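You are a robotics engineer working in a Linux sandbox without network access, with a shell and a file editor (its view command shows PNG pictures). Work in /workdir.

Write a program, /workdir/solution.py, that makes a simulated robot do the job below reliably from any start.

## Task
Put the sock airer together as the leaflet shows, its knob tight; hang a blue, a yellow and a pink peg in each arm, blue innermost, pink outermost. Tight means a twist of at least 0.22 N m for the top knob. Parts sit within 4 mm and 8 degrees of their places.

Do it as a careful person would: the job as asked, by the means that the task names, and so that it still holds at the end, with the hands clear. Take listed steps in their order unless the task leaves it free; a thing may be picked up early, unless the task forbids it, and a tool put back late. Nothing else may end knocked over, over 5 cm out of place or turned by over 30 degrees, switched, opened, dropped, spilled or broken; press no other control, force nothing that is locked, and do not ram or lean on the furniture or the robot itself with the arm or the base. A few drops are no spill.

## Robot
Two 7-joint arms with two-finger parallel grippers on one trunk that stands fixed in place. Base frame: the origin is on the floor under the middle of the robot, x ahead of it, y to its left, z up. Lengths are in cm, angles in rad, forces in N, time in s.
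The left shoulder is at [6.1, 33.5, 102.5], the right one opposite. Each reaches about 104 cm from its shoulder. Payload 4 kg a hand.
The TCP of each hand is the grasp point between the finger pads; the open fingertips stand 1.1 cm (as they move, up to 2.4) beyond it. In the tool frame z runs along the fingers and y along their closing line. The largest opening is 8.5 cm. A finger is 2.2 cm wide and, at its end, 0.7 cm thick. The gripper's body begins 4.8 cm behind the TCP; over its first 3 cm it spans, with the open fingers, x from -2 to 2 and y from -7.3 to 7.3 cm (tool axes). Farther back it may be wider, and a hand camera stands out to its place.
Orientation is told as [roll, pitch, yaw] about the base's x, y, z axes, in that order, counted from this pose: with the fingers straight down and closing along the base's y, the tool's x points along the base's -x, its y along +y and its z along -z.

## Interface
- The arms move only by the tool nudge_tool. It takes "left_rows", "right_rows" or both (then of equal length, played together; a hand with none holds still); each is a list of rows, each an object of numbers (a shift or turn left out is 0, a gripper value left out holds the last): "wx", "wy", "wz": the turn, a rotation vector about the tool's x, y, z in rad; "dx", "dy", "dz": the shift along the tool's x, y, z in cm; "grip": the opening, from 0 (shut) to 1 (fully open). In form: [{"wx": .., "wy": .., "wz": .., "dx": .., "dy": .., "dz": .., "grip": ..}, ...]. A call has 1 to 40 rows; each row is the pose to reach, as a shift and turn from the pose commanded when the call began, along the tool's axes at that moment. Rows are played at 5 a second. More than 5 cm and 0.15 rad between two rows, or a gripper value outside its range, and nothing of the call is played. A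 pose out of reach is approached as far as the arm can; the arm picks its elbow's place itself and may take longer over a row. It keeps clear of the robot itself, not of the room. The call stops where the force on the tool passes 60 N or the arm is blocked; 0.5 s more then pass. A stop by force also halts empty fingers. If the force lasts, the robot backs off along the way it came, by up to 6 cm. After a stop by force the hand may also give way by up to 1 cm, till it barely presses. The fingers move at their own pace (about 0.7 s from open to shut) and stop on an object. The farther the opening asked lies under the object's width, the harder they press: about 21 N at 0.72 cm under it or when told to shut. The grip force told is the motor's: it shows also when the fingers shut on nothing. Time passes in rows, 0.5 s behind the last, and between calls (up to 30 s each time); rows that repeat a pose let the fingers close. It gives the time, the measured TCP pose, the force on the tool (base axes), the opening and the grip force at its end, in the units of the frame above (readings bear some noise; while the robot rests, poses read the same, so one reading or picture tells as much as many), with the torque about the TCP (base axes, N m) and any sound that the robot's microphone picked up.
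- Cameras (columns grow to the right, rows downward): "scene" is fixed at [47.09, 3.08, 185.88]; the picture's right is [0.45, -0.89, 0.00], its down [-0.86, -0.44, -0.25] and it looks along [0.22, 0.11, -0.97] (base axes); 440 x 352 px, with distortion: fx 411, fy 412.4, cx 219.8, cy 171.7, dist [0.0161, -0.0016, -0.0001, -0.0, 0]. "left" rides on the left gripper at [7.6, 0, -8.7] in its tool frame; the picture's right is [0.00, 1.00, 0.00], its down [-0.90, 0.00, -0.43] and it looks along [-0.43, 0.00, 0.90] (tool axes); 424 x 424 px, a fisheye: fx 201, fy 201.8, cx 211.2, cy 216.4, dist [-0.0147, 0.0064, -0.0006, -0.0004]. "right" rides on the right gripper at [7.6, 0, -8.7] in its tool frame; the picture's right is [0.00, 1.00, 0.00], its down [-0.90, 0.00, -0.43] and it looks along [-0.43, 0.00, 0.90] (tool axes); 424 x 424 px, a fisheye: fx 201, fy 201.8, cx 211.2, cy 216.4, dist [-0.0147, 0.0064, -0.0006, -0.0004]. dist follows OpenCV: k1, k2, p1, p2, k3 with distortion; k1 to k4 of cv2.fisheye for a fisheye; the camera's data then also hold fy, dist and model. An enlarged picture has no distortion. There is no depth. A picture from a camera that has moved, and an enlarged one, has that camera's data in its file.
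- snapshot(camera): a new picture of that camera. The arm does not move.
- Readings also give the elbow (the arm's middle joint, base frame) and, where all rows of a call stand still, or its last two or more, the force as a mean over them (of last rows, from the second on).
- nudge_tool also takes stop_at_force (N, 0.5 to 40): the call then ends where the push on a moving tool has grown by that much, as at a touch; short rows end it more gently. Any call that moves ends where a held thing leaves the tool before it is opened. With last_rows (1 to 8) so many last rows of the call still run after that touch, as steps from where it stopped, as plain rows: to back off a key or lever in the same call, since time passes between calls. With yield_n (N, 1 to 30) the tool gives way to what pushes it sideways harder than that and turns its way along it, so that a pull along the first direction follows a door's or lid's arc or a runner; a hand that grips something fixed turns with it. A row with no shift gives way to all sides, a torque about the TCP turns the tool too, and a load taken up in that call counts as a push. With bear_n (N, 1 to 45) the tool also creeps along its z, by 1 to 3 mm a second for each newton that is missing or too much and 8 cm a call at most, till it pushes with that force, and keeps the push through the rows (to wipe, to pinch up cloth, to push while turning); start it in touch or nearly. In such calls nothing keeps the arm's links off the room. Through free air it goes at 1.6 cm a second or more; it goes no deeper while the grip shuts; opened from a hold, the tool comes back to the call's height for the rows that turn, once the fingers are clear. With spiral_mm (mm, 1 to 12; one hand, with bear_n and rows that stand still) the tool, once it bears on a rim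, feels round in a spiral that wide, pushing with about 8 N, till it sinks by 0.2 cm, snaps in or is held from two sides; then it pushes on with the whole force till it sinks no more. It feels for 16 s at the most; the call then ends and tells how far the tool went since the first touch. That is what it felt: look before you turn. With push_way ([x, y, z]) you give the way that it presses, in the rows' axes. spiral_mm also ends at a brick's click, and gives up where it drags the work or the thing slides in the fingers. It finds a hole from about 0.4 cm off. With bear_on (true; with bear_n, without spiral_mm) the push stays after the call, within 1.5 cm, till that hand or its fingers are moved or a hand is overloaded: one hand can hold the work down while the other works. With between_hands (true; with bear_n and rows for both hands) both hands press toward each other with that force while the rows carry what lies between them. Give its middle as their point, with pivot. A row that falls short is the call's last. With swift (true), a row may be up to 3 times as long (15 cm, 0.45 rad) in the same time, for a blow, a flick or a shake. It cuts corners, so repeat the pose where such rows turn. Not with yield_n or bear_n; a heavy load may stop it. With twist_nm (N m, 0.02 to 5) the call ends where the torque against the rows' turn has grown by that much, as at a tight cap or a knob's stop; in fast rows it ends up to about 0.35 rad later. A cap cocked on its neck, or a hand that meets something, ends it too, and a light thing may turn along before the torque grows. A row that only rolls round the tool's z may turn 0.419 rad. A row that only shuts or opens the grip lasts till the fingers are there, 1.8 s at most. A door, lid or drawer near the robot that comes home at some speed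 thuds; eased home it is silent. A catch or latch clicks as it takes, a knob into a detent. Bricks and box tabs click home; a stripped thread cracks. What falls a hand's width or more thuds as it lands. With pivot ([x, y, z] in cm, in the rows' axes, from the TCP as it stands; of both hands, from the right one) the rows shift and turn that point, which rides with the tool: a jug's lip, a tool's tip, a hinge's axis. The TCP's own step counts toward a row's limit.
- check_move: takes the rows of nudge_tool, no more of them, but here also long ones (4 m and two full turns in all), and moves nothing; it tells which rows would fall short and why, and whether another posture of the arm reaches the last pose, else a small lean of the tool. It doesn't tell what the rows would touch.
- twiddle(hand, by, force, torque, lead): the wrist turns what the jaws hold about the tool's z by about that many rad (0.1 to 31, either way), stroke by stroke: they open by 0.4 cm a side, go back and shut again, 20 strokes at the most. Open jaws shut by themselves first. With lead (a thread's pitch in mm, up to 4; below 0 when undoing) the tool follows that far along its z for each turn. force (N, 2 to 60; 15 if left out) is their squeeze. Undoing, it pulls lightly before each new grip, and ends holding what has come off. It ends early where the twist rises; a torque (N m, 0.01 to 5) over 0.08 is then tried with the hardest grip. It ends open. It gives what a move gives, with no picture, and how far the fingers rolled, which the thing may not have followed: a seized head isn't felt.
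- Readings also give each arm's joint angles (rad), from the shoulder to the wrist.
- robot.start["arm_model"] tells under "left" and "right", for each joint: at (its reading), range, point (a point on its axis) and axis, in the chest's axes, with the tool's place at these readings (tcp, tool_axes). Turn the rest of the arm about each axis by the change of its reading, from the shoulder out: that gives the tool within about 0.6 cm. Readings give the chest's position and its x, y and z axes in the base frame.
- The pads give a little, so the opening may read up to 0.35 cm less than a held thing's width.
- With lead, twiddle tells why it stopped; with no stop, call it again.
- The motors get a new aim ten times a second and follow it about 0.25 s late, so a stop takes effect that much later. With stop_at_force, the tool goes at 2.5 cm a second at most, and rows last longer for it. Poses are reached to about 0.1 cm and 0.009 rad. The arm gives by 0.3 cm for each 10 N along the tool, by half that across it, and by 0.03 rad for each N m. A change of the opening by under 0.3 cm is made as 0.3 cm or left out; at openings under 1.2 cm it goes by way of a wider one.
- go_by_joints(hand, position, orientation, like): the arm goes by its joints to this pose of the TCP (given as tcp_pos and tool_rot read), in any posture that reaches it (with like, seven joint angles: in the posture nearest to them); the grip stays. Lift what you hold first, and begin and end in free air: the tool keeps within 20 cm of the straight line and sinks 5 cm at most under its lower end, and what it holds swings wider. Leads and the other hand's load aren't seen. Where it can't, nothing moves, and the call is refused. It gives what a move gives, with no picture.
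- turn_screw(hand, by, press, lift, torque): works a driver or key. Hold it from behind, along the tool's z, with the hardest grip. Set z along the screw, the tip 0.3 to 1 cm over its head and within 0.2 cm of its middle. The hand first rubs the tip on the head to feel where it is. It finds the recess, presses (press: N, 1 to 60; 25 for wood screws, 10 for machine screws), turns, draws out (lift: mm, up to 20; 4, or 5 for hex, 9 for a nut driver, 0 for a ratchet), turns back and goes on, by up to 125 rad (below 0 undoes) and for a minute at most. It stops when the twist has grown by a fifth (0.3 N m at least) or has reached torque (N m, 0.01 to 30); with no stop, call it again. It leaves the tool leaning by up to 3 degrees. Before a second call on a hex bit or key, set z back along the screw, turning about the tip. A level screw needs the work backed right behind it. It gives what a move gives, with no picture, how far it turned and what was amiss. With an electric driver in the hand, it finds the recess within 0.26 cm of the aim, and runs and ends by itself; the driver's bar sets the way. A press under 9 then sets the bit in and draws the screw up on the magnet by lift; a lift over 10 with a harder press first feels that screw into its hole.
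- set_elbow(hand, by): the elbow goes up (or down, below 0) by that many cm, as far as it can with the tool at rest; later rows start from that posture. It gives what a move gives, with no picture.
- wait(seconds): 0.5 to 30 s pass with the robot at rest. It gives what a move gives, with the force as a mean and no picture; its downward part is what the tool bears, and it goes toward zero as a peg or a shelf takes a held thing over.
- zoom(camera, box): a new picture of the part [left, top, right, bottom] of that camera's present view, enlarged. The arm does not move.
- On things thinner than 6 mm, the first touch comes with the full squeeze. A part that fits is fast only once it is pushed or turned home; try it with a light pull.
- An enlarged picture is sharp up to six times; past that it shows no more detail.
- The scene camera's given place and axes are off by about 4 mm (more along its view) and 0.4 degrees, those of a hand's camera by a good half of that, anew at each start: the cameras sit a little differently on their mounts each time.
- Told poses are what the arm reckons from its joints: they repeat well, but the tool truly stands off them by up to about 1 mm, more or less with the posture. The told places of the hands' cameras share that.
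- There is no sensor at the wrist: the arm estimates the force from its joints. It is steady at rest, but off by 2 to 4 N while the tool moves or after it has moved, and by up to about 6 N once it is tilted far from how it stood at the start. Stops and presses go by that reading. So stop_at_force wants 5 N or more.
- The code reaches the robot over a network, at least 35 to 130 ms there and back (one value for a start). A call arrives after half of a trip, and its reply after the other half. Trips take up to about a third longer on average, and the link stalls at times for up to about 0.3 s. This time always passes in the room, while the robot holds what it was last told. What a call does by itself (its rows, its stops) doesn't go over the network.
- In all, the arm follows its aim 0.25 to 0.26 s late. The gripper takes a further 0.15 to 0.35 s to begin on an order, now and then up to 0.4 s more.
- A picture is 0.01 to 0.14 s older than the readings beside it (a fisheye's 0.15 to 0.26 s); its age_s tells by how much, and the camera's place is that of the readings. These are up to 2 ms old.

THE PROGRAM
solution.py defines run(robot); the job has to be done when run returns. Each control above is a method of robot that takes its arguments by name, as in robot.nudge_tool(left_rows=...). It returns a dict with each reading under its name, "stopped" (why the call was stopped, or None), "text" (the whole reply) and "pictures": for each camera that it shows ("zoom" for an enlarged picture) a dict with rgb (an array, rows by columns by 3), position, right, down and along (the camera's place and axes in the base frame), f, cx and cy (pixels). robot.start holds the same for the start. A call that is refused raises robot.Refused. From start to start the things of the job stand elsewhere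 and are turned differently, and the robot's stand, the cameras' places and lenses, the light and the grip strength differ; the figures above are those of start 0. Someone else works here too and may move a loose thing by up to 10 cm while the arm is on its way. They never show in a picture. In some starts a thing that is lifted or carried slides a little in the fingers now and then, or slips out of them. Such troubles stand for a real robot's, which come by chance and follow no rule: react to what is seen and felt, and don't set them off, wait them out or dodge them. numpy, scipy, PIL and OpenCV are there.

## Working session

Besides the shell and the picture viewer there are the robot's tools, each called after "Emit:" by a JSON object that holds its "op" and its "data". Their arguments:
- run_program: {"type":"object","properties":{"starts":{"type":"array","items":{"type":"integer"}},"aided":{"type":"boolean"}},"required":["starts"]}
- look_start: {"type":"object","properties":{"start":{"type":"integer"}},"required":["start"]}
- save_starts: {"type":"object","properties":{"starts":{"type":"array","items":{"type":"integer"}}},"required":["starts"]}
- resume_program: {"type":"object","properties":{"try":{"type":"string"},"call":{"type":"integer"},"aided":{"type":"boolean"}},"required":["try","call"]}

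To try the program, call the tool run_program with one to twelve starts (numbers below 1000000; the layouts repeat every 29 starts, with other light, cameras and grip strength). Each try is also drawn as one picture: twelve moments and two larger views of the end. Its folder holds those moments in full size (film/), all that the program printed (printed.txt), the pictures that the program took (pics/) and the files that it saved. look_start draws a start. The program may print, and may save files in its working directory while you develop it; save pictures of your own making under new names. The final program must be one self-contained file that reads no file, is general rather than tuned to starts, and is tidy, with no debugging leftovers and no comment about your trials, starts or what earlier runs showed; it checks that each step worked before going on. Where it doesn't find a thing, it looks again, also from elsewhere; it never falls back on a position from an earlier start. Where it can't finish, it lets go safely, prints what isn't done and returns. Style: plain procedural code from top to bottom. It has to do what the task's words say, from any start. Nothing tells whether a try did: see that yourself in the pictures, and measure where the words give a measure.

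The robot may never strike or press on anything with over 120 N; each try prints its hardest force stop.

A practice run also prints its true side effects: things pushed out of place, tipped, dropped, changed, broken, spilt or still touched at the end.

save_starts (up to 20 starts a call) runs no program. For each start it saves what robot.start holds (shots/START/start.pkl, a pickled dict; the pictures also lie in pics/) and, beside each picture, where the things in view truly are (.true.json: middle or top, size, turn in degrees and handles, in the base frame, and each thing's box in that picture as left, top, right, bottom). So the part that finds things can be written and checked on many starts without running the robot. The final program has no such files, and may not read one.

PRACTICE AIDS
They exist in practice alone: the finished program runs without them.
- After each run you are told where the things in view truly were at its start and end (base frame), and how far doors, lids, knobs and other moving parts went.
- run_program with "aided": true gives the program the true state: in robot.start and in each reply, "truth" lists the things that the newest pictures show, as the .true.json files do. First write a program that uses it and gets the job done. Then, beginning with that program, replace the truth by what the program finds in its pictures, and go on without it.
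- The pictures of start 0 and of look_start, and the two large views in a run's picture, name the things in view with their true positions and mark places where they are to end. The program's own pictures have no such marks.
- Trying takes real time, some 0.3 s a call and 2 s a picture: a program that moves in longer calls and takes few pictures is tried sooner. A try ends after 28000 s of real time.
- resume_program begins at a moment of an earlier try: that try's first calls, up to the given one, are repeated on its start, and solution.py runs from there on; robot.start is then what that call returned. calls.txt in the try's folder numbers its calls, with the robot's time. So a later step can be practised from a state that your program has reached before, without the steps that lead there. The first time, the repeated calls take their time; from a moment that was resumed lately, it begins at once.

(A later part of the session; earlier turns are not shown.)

Emit:
{"op": "run_program", "data": {"starts": [370,371,372,373,374,375,376,377,378,379,380,381]}}

```text
start 370: the program ran to its end; ended at 2034 s after 1152 calls; force stops 0; side effects: none; picture: runs/062_start370/film.png
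truly, at the start (base frame, cm): airer foot middle [72.7, 9.7, 74.6], turned 133.0 degrees; square post middle [81.4, 41.6, 81.8], turned -84.0 degrees; square hub middle [80.0, -10.4, 74.0], turned -76.0 degrees; slotted arm middle [63.6, 45.9, 74.7], turned 82.0 degrees; slotted arm middle [71.0, 48.4, 74.7], turned -84.0 degrees; slotted arm middle [65.1, -14.7, 74.7], turned -86.0 degrees; slotted arm middle [71.2, -26.3, 73.1], turned -92.0 degrees; pink airer peg middle [57.3, 54.7, 75.9], turned -84.0 degrees; blue airer peg middle [57.7, 50.6, 75.9], turned -84.0 degrees; yellow airer peg middle [58.1, 46.4, 75.9], turned -84.0 degrees; yellow airer peg middle [58.5, 42.2, 75.9], turned -84.0 degrees; pink airer peg middle [59.0, 38.0, 75.9], turned -84.0 degrees; blue airer peg middle [59.4, 33.8, 75.9], turned -84.0 degrees; yellow airer peg middle [57.1, -7.5, 75.9], turned -86.0 degrees; pink airer peg middle [57.4, -11.7, 75.9], turned -86.0 degrees; blue airer peg middle [57.7, -15.9, 75.9], turned -86.0 degrees
truly, at the end (base frame, cm): airer foot middle [63.7, 13.5, 74.6], turned 94.0 degrees; square post middle [73.8, 3.3, 77.7], turned -12.0 degrees; square hub middle [76.8, 7.0, 80.8], turned -13.0 degrees; slotted arm middle [70.7, 8.8, 85.6], turned 166.0 degrees; slotted arm middle [79.5, 1.2, 85.7], turned -68.0 degrees; slotted arm middle [83.6, 5.7, 76.5], turned -14.0 degrees; slotted arm middle [74.6, 13.4, 76.4], turned 113.0 degrees; pink airer peg middle [81.0, -2.8, 88.6], turned -67.0 degrees; blue airer peg middle [78.8, 2.5, 84.6], turned -68.0 degrees; yellow airer peg middle [74.0, 14.5, 75.4], turned -68.0 degrees; yellow airer peg middle [69.2, 9.1, 86.4], turned 165.0 degrees; pink airer peg middle [66.4, 9.7, 88.4],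 turned 165.0 degrees; blue airer peg middle [72.0, 8.4, 84.5], turned 165.0 degrees; yellow airer peg middle [79.9, -0.1, 86.5], turned 111.0 degrees; pink airer peg middle [72.9, 17.3, 73.7], turned 121.0 degrees; blue airer peg middle [75.1, 11.9, 77.4], turned 112.0 degrees
Trying again: the arm is not in its place.
Trying again: the arm is not in its place.
Trying again: the arm is not in its place.
Trying again: the arm is not where it was.
Trying again: the left hand did not get where it was sent.
Trying again: the left hand did not get where it was sent.
Trying again: the arm is not where it was.
Trying again: the arm is not where it was.
Trying again: the arm is not where it was.
Trying again: the arm is not where it was.
Trying again: the arm is not where it was.
Trying again: the arm is not where it was.
Not done: arm, blue peg, yellow peg, pink peg

start 371: the program ran to its end; ended at 1427 s after 790 calls; force stops 0; side effects: none; picture: runs/062_start371/film.png
truly, at the start (base frame, cm): airer foot middle [63.3, 13.4, 74.6], turned 101.0 degrees; square post middle [78.9, 36.8, 81.8], turned -99.0 degrees; square hub middle [81.0, -13.1, 74.0], turned -81.0 degrees; slotted arm middle [60.3, 38.5, 74.3], turned 93.0 degrees; slotted arm middle [66.1, 58.0, 73.3], turned 71.0 degrees; slotted arm middle [65.7, -16.1, 74.7], turned -91.0 degrees; slotted arm middle [72.0, -21.5, 74.3], turned -94.0 degrees; pink airer peg middle [58.8, 55.5, 75.9], turned -99.0 degrees; blue airer peg middle [58.2, 51.3, 75.9], turned -99.0 degrees; yellow airer peg middle [57.5, 47.2, 75.9], turned -99.0 degrees; yellow airer peg middle [56.9, 43.0, 75.9], turned -99.0 degrees; pink airer peg middle [56.3, 38.9, 75.9], turned -99.0 degrees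; blue airer peg middle [55.7, 34.7, 75.9], turned -99.0 degrees; yellow airer peg middle [58.3, -8.2, 75.9], turned -91.0 degrees; pink airer peg middle [58.3, -12.4, 75.9], turned -91.0 degrees; blue airer peg middle [58.2, -16.6, 75.9], turned -91.0 degrees
truly, at the end (base frame, cm): airer foot middle [63.3, 13.4, 74.6], turned 101.0 degrees; square post middle [63.3, 13.4, 83.1], turned -79.0 degrees; square hub middle [63.3, 13.4, 88.8], turned -80.0 degrees; slotted arm middle [64.8, 5.5, 89.3], turned -79.0 degrees; slotted arm middle [62.0, 21.3, 89.3], turned 99.0 degrees; slotted arm middle [55.4, 12.0, 89.3], turned -170.0 degrees; slotted arm middle [71.2, 14.9, 89.3], turned 10.0 degrees; pink airer peg middle [61.2, 26.5, 89.2], turned 100.0 degrees; blue airer peg middle [62.3, 19.5, 89.1], turned 99.0 degrees; yellow airer peg middle [53.7, 11.7, 89.2], turned -170.0 degrees; yellow airer peg middle [61.8, 23.0, 89.1], turned 99.0 degrees; pink airer peg middle [65.7, 0.4, 89.2], turned -79.0 degrees; blue airer peg middle [57.2, 12.3, 89.1], turned -170.0 degrees; yellow airer peg middle [72.8, 15.2, 89.1], turned 10.0 degrees; pink airer peg middle [76.3, 15.8, 89.1], turned 10.0 degrees; blue airer peg middle [69.4, 14.5, 89.1], turned 11.0 degrees
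Trying again: the knob is not where it was.
The sock airer is complete.

start 372: the program ran to its end; ended at 1396 s after 775 calls; force stops 0; side effects: none; picture: runs/062_start372/film.png
truly, at the start (base frame, cm): airer foot middle [70.9, 17.3, 74.6], turned 157.0 degrees; square post middle [81.6, 41.0, 81.8], turned -90.0 degrees; square hub middle [80.8, -12.5, 74.0], turned -80.0 degrees; slotted arm middle [66.4, 48.8, 74.7], turned -90.0 degrees; slotted arm middle [71.6, 44.9, 74.7], turned 88.0 degrees; slotted arm middle [65.6, -15.7, 74.7], turned -90.0 degrees; slotted arm middle [71.2, -18.5, 74.7], turned 81.0 degrees; pink airer peg middle [58.9, 56.5, 75.9], turned -90.0 degrees; blue airer peg middle [58.9, 52.3, 75.9], turned -90.0 degrees; yellow airer peg middle [58.9, 48.1, 75.9], turned -90.0 degrees; yellow airer peg middle [58.9, 43.9, 75.9], turned -90.0 degrees; pink airer peg middle [58.9, 39.7, 75.9], turned -90.0 degrees; blue airer peg middle [58.8, 35.5, 75.9], turned -90.0 degrees; yellow airer peg middle [58.1, -8.0, 75.9], turned -90.0 degrees; pink airer peg middle [58.1, -12.2, 75.9], turned -90.0 degrees; blue airer peg middle [58.1, -16.4, 75.9], turned -90.0 degrees
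truly, at the end (base frame, cm): airer foot middle [61.7, 13.7, 74.6], turned 180.0 degrees; square post middle [61.7, 13.7, 83.1], turned -90.0 degrees; square hub middle [61.7, 13.7, 88.8], turned -92.0 degrees; slotted arm middle [53.7, 14.0, 89.3], turned 178.0 degrees; slotted arm middle [62.1, 21.8, 89.3], turned 87.0 degrees; slotted arm middle [61.6, 5.7, 89.3], turned -90.0 degrees; slotted arm middle [69.8, 13.4, 89.3], turned -3.0 degrees; pink airer peg middle [48.5, 14.1, 89.1], turned 178.0 degrees; blue airer peg middle [62.1, 19.9, 89.1], turned 88.0 degrees; yellow airer peg middle [71.4, 13.3, 89.1], turned 177.0 degrees; yellow airer peg middle [62.2, 23.4, 89.1], turned 88.0 degrees; pink airer peg middle [62.4, 26.9, 89.1], turned 88.0 degrees; blue airer peg middle [55.5, 13.9, 89.1], turned 178.0 degrees; yellow airer peg middle [52.0, 14.0, 89.1], turned -1.0 degrees; pink airer peg middle [74.9, 13.2, 89.1], turned -2.0 degrees; blue airer peg middle [67.9, 13.5, 89.1], turned -2.0 degrees
Trying again: no hand can take the knob.
The sock airer is complete.

start 373: the program ran to its end; ended at 1523 s after 810 calls; force stops 0; side effects: none; picture: runs/062_start373/film.png
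truly, at the start (base frame, cm): airer foot middle [68.8, 15.5, 74.6], turned 45.0 degrees; square post middle [80.6, 44.1, 81.8], turned -89.0 degrees; square hub middle [80.8, -7.5, 74.0], turned -80.0 degrees; slotted arm middle [64.9, 36.2, 73.0], turned -81.0 degrees; slotted arm middle [70.8, 51.8, 74.7], turned -89.0 degrees; slotted arm middle [65.3, -16.7, 74.1], turned -63.0 degrees; slotted arm middle [73.1, -19.5, 74.5], turned 98.0 degrees; pink airer peg middle [57.8, 59.4, 75.9], turned -89.0 degrees; blue airer peg middle [57.8, 55.2, 75.9], turned -89.0 degrees; yellow airer peg middle [57.9, 51.0, 75.9], turned -89.0 degrees; yellow airer peg middle [57.9, 46.8, 75.9], turned -89.0 degrees; pink airer peg middle [57.9, 42.6, 75.9], turned -89.0 degrees; blue airer peg middle [58.0, 38.4, 75.9], turned -89.0 degrees; yellow airer peg middle [58.1, -3.0, 75.9], turned -90.0 degrees; pink airer peg middle [58.1, -7.2, 75.9], turned -90.0 degrees; blue airer peg middle [58.1, -11.4, 75.9], turned -90.0 degrees
truly, at the end (base frame, cm): airer foot middle [68.8, 15.5, 74.6], turned 45.0 degrees; square post middle [68.8, 15.5, 83.1], turned -135.0 degrees; square hub middle [68.8, 15.5, 88.8], turned -45.0 degrees; slotted arm middle [74.5, 21.1, 89.3], turned 45.0 degrees; slotted arm middle [63.2, 21.3, 89.3], turned 134.0 degrees; slotted arm middle [74.4, 9.8, 89.3], turned -45.0 degrees; slotted arm middle [63.0, 9.8, 89.3], turned -135.0 degrees; pink airer peg middle [59.6, 25.1, 89.1], turned 134.0 degrees; blue airer peg middle [64.5, 20.0, 89.1], turned 134.0 degrees; yellow airer peg middle [62.1, 22.5, 89.1], turned 134.0 degrees; yellow airer peg middle [75.7, 22.3, 89.1], turned 45.0 degrees; pink airer peg middle [78.2, 24.7, 89.2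], turned 45.0 degrees; blue airer peg middle [64.4, 11.1, 89.1], turned -136.0 degrees; yellow airer peg middle [61.9, 8.6, 89.1], turned 44.0 degrees; pink airer peg middle [59.4, 6.2, 89.1], turned 44.0 degrees; blue airer peg middle [73.1, 11.1, 89.1], turned -45.0 degrees
Trying again: the knob left the right hand.
The sock airer is complete.

start 374: the program ran to its end; ended at 1303 s after 695 calls; force stops 0; side effects: none; picture: runs/062_start374/film.png
truly, at the start (base frame, cm): airer foot middle [48.2, 50.9, 74.6], turned -179.0 degrees; square post middle [41.6, 78.4, 81.8], turned -49.0 degrees; square hub middle [76.6, 44.7, 74.0], turned -35.0 degrees; slotted arm middle [24.9, 84.0, 74.1], turned -99.0 degrees; slotted arm middle [38.8, 70.7, 73.4], turned 38.0 degrees; slotted arm middle [68.1, 31.7, 74.7], turned -45.0 degrees; slotted arm middle [72.0, 35.6, 74.7], turned -45.0 degrees; pink airer peg middle [14.3, 75.4, 75.9], turned -49.0 degrees; blue airer peg middle [17.0, 72.2, 75.9], turned -49.0 degrees; yellow airer peg middle [19.7, 69.0, 75.9], turned -49.0 degrees; yellow airer peg middle [22.5, 65.8, 75.9], turned -49.0 degrees; pink airer peg middle [25.2, 62.6, 75.9], turned -49.0 degrees; blue airer peg middle [28.0, 59.4, 75.9], turned -49.0 degrees; yellow airer peg middle [57.4, 31.9, 75.9], turned -45.0 degrees; pink airer peg middle [60.3, 28.9, 75.9], turned -45.0 degrees; blue airer peg middle [63.3, 25.9, 75.9], turned -45.0 degrees
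truly, at the end (base frame, cm): airer foot middle [53.9, 56.0, 74.6], turned 163.0 degrees; square post middle [53.9, 56.0, 83.1], turned -107.0 degrees; square hub middle [53.9, 56.0, 88.8], turned -18.0 degrees; slotted arm middle [46.3, 58.5, 89.3], turned 162.0 degrees; slotted arm middle [61.6, 53.5, 89.3], turned -18.0 degrees; slotted arm middle [51.5, 48.4, 89.3], turned -108.0 degrees; slotted arm middle [56.4, 63.7, 89.3], turned 72.0 degrees; pink airer peg middle [58.0, 68.6, 89.1], turned -108.0 degrees; blue airer peg middle [59.8, 54.1, 89.1], turned 162.0 degrees; yellow airer peg middle [44.7, 59.1, 89.1], turned 162.0 degrees; yellow airer peg middle [57.0, 65.3, 89.1], turned -108.0 degrees; pink airer peg middle [66.5, 51.9, 89.1], turned 161.0 degrees; blue airer peg middle [52.1, 50.2, 89.1], turned -108.0 degrees; yellow airer peg middle [51.0, 46.8, 89.2], turned 72.0 degrees; pink airer peg middle [49.9, 43.5, 89.1], turned 72.0 degrees; blue airer peg middle [48.1, 58.0, 89.1], turned -18.0 degrees
Trying again: the foot is not where it was.
The sock airer is complete.

start 375: the program ran to its end; ended at 1660 s after 1306 calls; force stops 0; side effects: none; picture: runs/062_start375/film.png
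truly, at the start (base frame, cm): airer foot middle [63.6, -50.2, 74.6], turned 50.0 degrees; square post middle [80.1, -34.1, 81.8], turned -135.0 degrees; square hub middle [44.9, -66.3, 74.0], turned -37.0 degrees; slotted arm middle [85.6, -13.4, 72.9], turned -65.0 degrees; slotted arm middle [67.7, -32.6, 72.9], turned -3.0 degrees; slotted arm middle [33.7, -61.1, 74.7], turned -137.0 degrees; slotted arm middle [33.3, -73.6, 74.3], turned 32.0 degrees; pink airer peg middle [75.0, -7.1, 75.9], turned -135.0 degrees; blue airer peg middle [72.1, -10.1, 75.9], turned -135.0 degrees; yellow airer peg middle [69.1, -13.1, 75.9], turned -135.0 degrees; yellow airer peg middle [66.1, -16.0, 75.9], turned -135.0 degrees; pink airer peg middle [63.2, -19.0, 75.9], turned -135.0 degrees; blue airer peg middle [60.2, -22.0, 75.9], turned -135.0 degrees; yellow airer peg middle [34.2, -50.4, 75.9], turned -137.0 degrees; pink airer peg middle [31.1, -53.3, 75.9], turned -137.0 degrees; blue airer peg middle [28.1, -56.1, 75.9], turned -137.0 degrees
truly, at the end (base frame, cm): airer foot middle [63.6, -50.2, 74.6], turned 50.0 degrees; square post middle [63.6, -50.2, 83.2], turned -130.0 degrees; square hub middle [63.7, -50.1, 88.8], turned -40.0 degrees; slotted arm middle [77.3, -29.0, 74.0], turned -153.0 degrees; slotted arm middle [69.8, -55.3, 89.2], turned -40.0 degrees; slotted arm middle [68.9, -44.0, 89.0], turned 50.0 degrees; slotted arm middle [57.6, -44.9, 89.2], turned 140.0 degrees; pink airer peg middle [71.1, -6.6, 75.9], turned -134.0 degrees; blue airer peg middle [68.1, -9.7, 75.9], turned -134.0 degrees; yellow airer peg middle [65.5, -12.9, 75.9], turned -134.0 degrees; yellow airer peg middle [62.2, -16.0, 76.0], turned -132.0 degrees;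 pink airer peg middle [59.4, -18.8, 75.9], turned -134.0 degrees; blue airer peg middle [56.4, -22.0, 76.0], turned -132.0 degrees; yellow airer peg middle [34.2, -50.4, 75.9], turned -137.0 degrees; pink airer peg middle [31.1, -53.3, 75.9], turned -137.0 degrees; blue airer peg middle [28.1, -56.1, 75.9], turned -137.0 degrees
Trying again: the hub left the right hand.
Trying again: the right hand did not get hold of the arm.
Trying again: the right hand did not get hold of the arm.
Trying again: the right hand did not get hold of the arm.
Trying again: no arm is to be seen.
Trying again: no arm is to be seen.
Trying again: no arm is to be seen.
Trying again: no arm is to be seen.
Trying again: no arm is to be seen.
Trying again: no arm is to be seen.
Trying again: no arm is to be seen.
Trying again: no arm is to be seen.
Trying again: no arm is to be seen.
Not done: arm, knob, blue peg, blue peg, blue peg, blue peg, yellow peg, yellow peg, yellow peg, yellow peg, pink peg, pink peg, pink peg, pink peg

start 376: the program ran to its end; ended at 1809 s after 1063 calls; force stops 0; side effects: none; picture: runs/062_start376/film.png
truly, at the start (base frame, cm): airer foot middle [73.8, 9.8, 74.6], turned -119.0 degrees; square post middle [85.8, 37.5, 81.8], turned -90.0 degrees; square hub middle [86.4, -11.0, 74.0], turned -76.0 degrees; slotted arm middle [58.4, 30.2, 72.9], turned 79.0 degrees; slotted arm middle [79.0, 32.0, 73.0], turned -94.0 degrees; slotted arm middle [68.0, -22.5, 73.4], turned -85.0 degrees; slotted arm middle [91.4, -24.5, 73.1], turned 51.0 degrees; pink airer peg middle [63.1, 53.0, 75.9], turned -90.0 degrees; blue airer peg middle [63.1, 48.8, 75.9], turned -90.0 degrees; yellow airer peg middle [63.1, 44.6, 75.9],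 turned -90.0 degrees; yellow airer peg middle [63.1, 40.4, 75.9], turned -90.0 degrees; pink airer peg middle [63.1, 36.2, 75.9], turned -90.0 degrees; blue airer peg middle [63.1, 32.0, 75.9], turned -90.0 degrees; yellow airer peg middle [63.5, -8.1, 75.9], turned -86.0 degrees; pink airer peg middle [63.8, -12.3, 75.9], turned -86.0 degrees; blue airer peg middle [64.1, -16.5, 75.9], turned -86.0 degrees
truly, at the end (base frame, cm): airer foot middle [66.9, 12.2, 74.6], turned -89.0 degrees; square post middle [66.9, 12.1, 83.2], turned -89.0 degrees; square hub middle [66.9, 12.1, 88.8], turned -90.0 degrees; slotted arm middle [67.0, 20.2, 89.3], turned 89.0 degrees; slotted arm middle [67.1, 4.1, 89.3], turned -89.0 degrees; slotted arm middle [75.0, 12.1, 89.3], turned 0.0 degrees; slotted arm middle [58.9, 12.2, 89.3], turned 179.0 degrees; pink airer peg middle [53.8, 12.3, 89.1], turned 179.0 degrees; blue airer peg middle [60.8, 12.2, 89.1], turned 179.0 degrees; yellow airer peg middle [67.1, 21.8, 89.2], turned 90.0 degrees; yellow airer peg middle [76.6, 12.1, 89.1], turned 0.0 degrees; pink airer peg middle [67.0, 25.4, 89.1], turned 89.0 degrees; blue airer peg middle [67.0, 18.3, 89.1], turned -90.0 degrees; yellow airer peg middle [57.3, 12.3, 89.1], turned 180.0 degrees; pink airer peg middle [67.2, -1.0, 89.1], turned -90.0 degrees; blue airer peg middle [67.1, 5.9, 89.1], turned -89.0 degrees
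Trying again: the right hand did not get round the arm.
Trying again: the right hand did not get round the arm.
Trying again: the right hand did not get round the arm.
Trying again: the right hand did not get round the arm.
Trying again: the blue peg is not where it was.
The sock airer is complete.

start 377: the program ran to its end; ended at 1513 s after 838 calls; force stops 0; side effects: none; picture: runs/062_start377/film.png
truly, at the start (base frame, cm): airer foot middle [71.9, 19.2, 74.6], turned 10.0 degrees; square post middle [83.2, 40.9, 81.8], turned -87.0 degrees; square hub middle [78.1, -11.8, 74.0], turned -5.0 degrees; slotted arm middle [67.6, 47.9, 74.7], turned -87.0 degrees; slotted arm middle [73.1, 48.2, 74.7], turned -87.0 degrees; slotted arm middle [71.1, -14.5, 74.7], turned -100.0 degrees; slotted arm middle [72.6, -30.1, 73.3], turned -148.0 degrees; pink airer peg middle [59.7, 55.2, 75.9], turned -87.0 degrees; blue airer peg middle [59.9, 51.0, 75.9], turned -87.0 degrees; yellow airer peg middle [60.2, 46.8, 75.9], turned -87.0 degrees; yellow airer peg middle [60.4, 42.6, 75.9], turned -87.0 degrees; pink airer peg middle [60.6, 38.4, 75.9], turned -87.0 degrees; blue airer peg middle [60.8, 34.2, 75.9], turned -87.0 degrees; yellow airer peg middle [60.0, -7.4, 75.9], turned -90.0 degrees; pink airer peg middle [60.0, -11.6, 75.9], turned -90.0 degrees; blue airer peg middle [60.0, -15.8, 75.9], turned -90.0 degrees
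truly, at the end (base frame, cm): airer foot middle [63.3, 13.2, 74.6], turned 2.0 degrees; square post middle [63.3, 13.3, 83.1], turned -88.0 degrees; square hub middle [63.3, 13.3, 88.8], turned 1.0 degrees; slotted arm middle [63.5, 5.2, 89.3], turned -89.0 degrees; slotted arm middle [63.2, 21.3, 89.3], turned 91.0 degrees; slotted arm middle [55.3, 13.0, 89.3], turned -178.0 degrees; slotted arm middle [71.4, 13.3, 89.3], turned 0.0 degrees; pink airer peg middle [63.1, 26.4, 89.1], turned 91.0 degrees; blue airer peg middle [57.1, 13.1, 89.1], turned -179.0 degrees; yellow airer peg middle [73.0, 13.3, 89.1], turned -179.0 degrees; yellow airer peg middle [53.6, 13.0, 89.1], turned -179.0 degrees; pink airer peg middle [50.1, 12.9, 89.2], turned -179.0 degrees; blue airer peg middle [63.2, 19.5, 89.1], turned 91.0 degrees; yellow airer peg middle [63.2, 23.0, 89.1], turned -89.0 degrees; pink airer peg middle [76.6, 13.3, 89.1], turned 0.0 degrees; blue airer peg middle [69.6, 13.3, 89.1], turned 0.0 degrees
The sock airer is complete.

start 378: the program ran to its end; ended at 1547 s after 874 calls; force stops 0; side effects: none; picture: runs/062_start378/film.png
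truly, at the start (base frame, cm): airer foot middle [78.5, 14.6, 74.6], turned -59.0 degrees; square post middle [83.0, 41.6, 81.8], turned -80.0 degrees; square hub middle [80.3, -11.8, 74.0], turned -82.0 degrees; slotted arm middle [66.7, 46.5, 74.7], turned -80.0 degrees; slotted arm middle [74.1, 45.3, 74.7], turned 85.0 degrees; slotted arm middle [65.0, -14.4, 74.7], turned -92.0 degrees; slotted arm middle [70.5, -14.6, 74.7], turned -92.0 degrees; pink airer peg middle [57.9, 52.7, 75.9], turned -80.0 degrees; blue airer peg middle [58.7, 48.6, 75.9], turned -80.0 degrees; yellow airer peg middle [59.4, 44.4, 75.9], turned -80.0 degrees; yellow airer peg middle [60.2, 40.3, 75.9], turned -80.0 degrees; pink airer peg middle [60.9, 36.2, 75.9], turned -80.0 degrees; blue airer peg middle [61.7, 32.0, 75.9], turned -80.0 degrees; yellow airer peg middle [57.8, -6.3, 75.9], turned -92.0 degrees; pink airer peg middle [57.6, -10.5, 75.9], turned -92.0 degrees; blue airer peg middle [57.4, -14.7, 75.9], turned -92.0 degrees
truly, at the end (base frame, cm): airer foot middle [61.7, 13.2, 74.6], turned -86.0 degrees; square post middle [61.7, 13.2, 83.1], turned -86.0 degrees; square hub middle [61.7, 13.2, 88.8], turned -86.0 degrees; slotted arm middle [61.2, 21.2, 89.3], turned 93.0 degrees; slotted arm middle [62.3, 5.1, 89.3], turned -85.0 degrees; slotted arm middle [69.7, 13.7, 89.3], turned 4.0 degrees; slotted arm middle [53.7, 12.6, 89.3], turned -176.0 degrees; pink airer peg middle [60.9, 26.4, 89.2], turned 94.0 degrees; blue airer peg middle [55.5, 12.7, 89.1], turned -178.0 degrees; yellow airer peg middle [71.5, 13.9, 89.2], turned 4.0 degrees; yellow airer peg middle [52.0, 12.4, 89.1], turned 4.0 degrees; pink airer peg middle [48.5, 12.2, 89.1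], turned -176.0 degrees; blue airer peg middle [61.3, 19.3, 89.1], turned 93.0 degrees; yellow airer peg middle [61.1, 22.9, 89.1], turned -87.0 degrees; pink airer peg middle [74.9, 14.1, 89.2], turned 4.0 degrees; blue airer peg middle [67.9, 13.6, 89.1], turned 4.0 degrees
Trying again: the foot is not where it was.
Trying again: the hub left the right hand.
Trying again: the yellow peg left the left hand.
The sock airer is complete.

start 379: the program ran to its end; ended at 2129 s after 1274 calls; force stops 0; side effects: none; picture: runs/062_start379/film.png
truly, at the start (base frame, cm): airer foot middle [67.0, 12.6, 74.6], turned -79.0 degrees; square post middle [79.8, 38.3, 81.8], turned -90.0 degrees; square hub middle [80.8, -12.5, 74.0], turned -80.0 degrees; slotted arm middle [69.0, 49.4, 74.7], turned 144.0 degrees; slotted arm middle [72.8, 36.7, 73.4], turned 56.0 degrees; slotted arm middle [65.6, -15.7, 74.7], turned -90.0 degrees; slotted arm middle [82.5, -28.8, 72.9], turned -168.0 degrees; pink airer peg middle [57.2, 53.9, 75.9], turned -90.0 degrees; blue airer peg middle [57.2, 49.7, 75.9], turned -90.0 degrees; yellow airer peg middle [57.1, 45.5, 75.9], turned -90.0 degrees; yellow airer peg middle [57.1, 41.3, 75.9], turned -90.0 degrees; pink airer peg middle [57.1, 37.1, 75.9], turned -90.0 degrees; blue airer peg middle [57.1, 32.9, 75.9], turned -90.0 degrees; yellow airer peg middle [58.1, -8.0, 75.9], turned -90.0 degrees; pink airer peg middle [58.1, -12.2, 75.9], turned -90.0 degrees; blue airer peg middle [58.1, -16.4, 75.9], turned -90.0 degrees
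truly, at the end (base frame, cm): airer foot middle [67.1, 12.6, 74.6], turned -79.0 degrees; square post middle [67.9, 8.5, 77.6], turned -41.0 degrees; square hub middle [69.0, 13.1, 80.7], turned -41.0 degrees; slotted arm middle [64.0, 17.7, 76.4], turned 141.0 degrees; slotted arm middle [74.2, 9.3, 85.5], turned -39.0 degrees; slotted arm middle [75.6, 15.0, 76.4], turned 12.0 degrees; slotted arm middle [62.9, 11.8, 85.8], turned -164.0 degrees; pink airer peg middle [59.0, 10.6, 88.8], turned -161.0 degrees; blue airer peg middle [73.0, 10.1, 84.4], turned -40.0 degrees; yellow airer peg middle [63.0, 19.2, 75.9], turned 137.0 degrees; yellow airer peg middle [75.2, 8.3, 86.4], turned -37.0 degrees; pink airer peg middle [60.6, 20.4, 73.7], turned 148.0 degrees; blue airer peg middle [64.3, 12.1, 84.5], turned -165.0 degrees; yellow airer peg middle [61.7, 11.4, 86.7], turned 18.0 degrees; pink airer peg middle [77.5, 6.5, 88.4], turned -35.0 degrees; blue airer peg middle [74.1, 14.6, 77.3], turned 14.0 degrees
Trying again: the blue peg left the left hand.
Trying again: the arm is not in its place.
Trying again: the arm is not in its place.
Trying again: the arm is not in its place.
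Trying again: the pink peg left the left hand.
Trying again: the arm is not where it was.
Trying again: the arm is not where it was.
Trying again: the arm is not where it was.
Trying again: the arm is not where it was.
Trying again: the arm is not where it was.
Trying again: the arm is not where it was.
Trying again: the arm is not where it was.
Trying again: the arm is not where it was.
Not done: arm, blue peg, yellow peg, pink peg

start 380: the program ran to its end; ended at 1412 s after 788 calls; force stops 0; side effects: none; picture: runs/062_start380/film.png
truly, at the start (base frame, cm): airer foot middle [57.3, -42.5, 74.6], turned 45.0 degrees; square post middle [83.1, -32.7, 81.8], turned -133.0 degrees; square hub middle [44.7, -68.8, 74.0], turned -125.0 degrees; slotted arm middle [70.4, -6.6, 73.0], turned -145.0 degrees; slotted arm middle [78.2, -25.5, 74.0], turned -145.0 degrees; slotted arm middle [24.3, -69.8, 72.9], turned 49.0 degrees; slotted arm middle [35.6, -64.3, 74.7], turned -135.0 degrees; pink airer peg middle [77.0, -5.9, 75.9], turned -133.0 degrees; blue airer peg middle [74.2, -9.0, 75.9], turned -133.0 degrees; yellow airer peg middle [71.3, -12.1, 75.9], turned -133.0 degrees; yellow airer peg middle [68.4, -15.1, 75.9], turned -133.0 degrees; pink airer peg middle [65.6, -18.2, 75.9], turned -133.0 degrees; blue airer peg middle [62.7, -21.3, 75.9], turned -133.0 degrees; yellow airer peg middle [31.8, -49.6, 75.9], turned -135.0 degrees; pink airer peg middle [28.8, -52.6, 75.9], turned -135.0 degrees; blue airer peg middle [25.9, -55.6, 75.9], turned -135.0 degrees
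truly, at the end (base frame, cm): airer foot middle [57.9, -45.6, 74.6], turned 16.0 degrees; square post middle [57.9, -45.6, 83.2], turned 16.0 degrees; square hub middle [57.9, -45.6, 88.8], turned -75.0 degrees; slotted arm middle [55.8, -37.8, 89.3], turned 105.0 degrees; slotted arm middle [65.7, -43.5, 89.3], turned 15.0 degrees; slotted arm middle [50.2, -47.7, 89.3], turned -165.0 degrees; slotted arm middle [60.1, -53.3, 89.3], turned -74.0 degrees; pink airer peg middle [70.7, -42.2, 89.1], turned -165.0 degrees; blue airer peg middle [63.9, -44.0, 89.1], turned -165.0 degrees; yellow airer peg middle [48.5, -48.1, 89.2], turned -165.0 degrees; yellow airer peg middle [60.5, -55.0, 89.1], turned 105.0 degrees; pink airer peg middle [45.1, -49.1, 89.2], turned -165.0 degrees; blue airer peg middle [59.6, -51.6, 89.1], turned 105.0 degrees; yellow airer peg middle [55.4, -36.2, 89.2], turned 105.0 degrees; pink airer peg middle [54.5, -32.8, 89.2], turned 105.0 degrees; blue airer peg middle [56.3, -39.6, 89.2], turned -75.0 degrees
Trying again: the arm left the right hand.
The sock airer is complete.

start 381: the program ran to its end; ended at 1442 s after 803 calls; force stops 0; side effects: none; picture: runs/062_start381/film.png
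truly, at the start (base frame, cm): airer foot middle [71.8, 9.8, 74.6], turned -2.0 degrees; square post middle [79.1, 36.9, 81.8], turned -99.0 degrees; square hub middle [81.6, -12.8, 74.0], turned -80.0 degrees; slotted arm middle [64.9, 32.0, 73.4], turned -2.0 degrees; slotted arm middle [67.6, 46.2, 74.7], turned 126.0 degrees; slotted arm middle [66.4, -16.0, 74.7], turned -90.0 degrees; slotted arm middle [71.9, -16.1, 74.7], turned -90.0 degrees; pink airer peg middle [59.2, 55.8, 75.9], turned -99.0 degrees; blue airer peg middle [58.6, 51.7, 75.9], turned -99.0 degrees; yellow airer peg middle [57.9, 47.6, 75.9], turned -99.0 degrees; yellow airer peg middle [57.2, 43.4, 75.9], turned -99.0 degrees; pink airer peg middle [56.5, 39.3, 75.9], turned -99.0 degrees; blue airer peg middle [55.8, 35.1, 75.9], turned -99.0 degrees; yellow airer peg middle [58.9, -8.3, 75.9], turned -90.0 degrees; pink airer peg middle [58.9, -12.5, 75.9], turned -90.0 degrees; blue airer peg middle [58.9, -16.7, 75.9], turned -90.0 degrees
truly, at the end (base frame, cm): airer foot middle [63.6, 12.9, 74.6], turned -5.0 degrees; square post middle [63.6, 12.9, 83.2], turned -95.0 degrees; square hub middle [63.6, 12.9, 88.8], turned -96.0 degrees; slotted arm middle [71.6, 12.0, 89.3], turned -6.0 degrees; slotted arm middle [64.5, 20.8, 89.3], turned 83.0 degrees; slotted arm middle [62.9, 4.9, 89.3], turned -94.0 degrees; slotted arm middle [55.6, 13.7, 89.3], turned 174.0 degrees; pink airer peg middle [65.2, 26.0, 89.1], turned 83.0 degrees; blue airer peg middle [64.4, 19.0, 89.1], turned 84.0 degrees; yellow airer peg middle [73.2, 11.8, 89.1], turned 174.0 degrees; yellow airer peg middle [64.8, 22.5, 89.1], turned 84.0 degrees; pink airer peg middle [50.5, 14.2, 89.1],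 turned 174.0 degrees; blue airer peg middle [57.5, 13.5, 89.1], turned 174.0 degrees; yellow airer peg middle [54.0, 13.8, 89.1], turned -6.0 degrees; pink airer peg middle [62.6, -0.3, 89.1], turned -95.0 degrees; blue airer peg middle [69.8, 12.2, 89.1], turned -6.0 degrees
The sock airer is complete.
```

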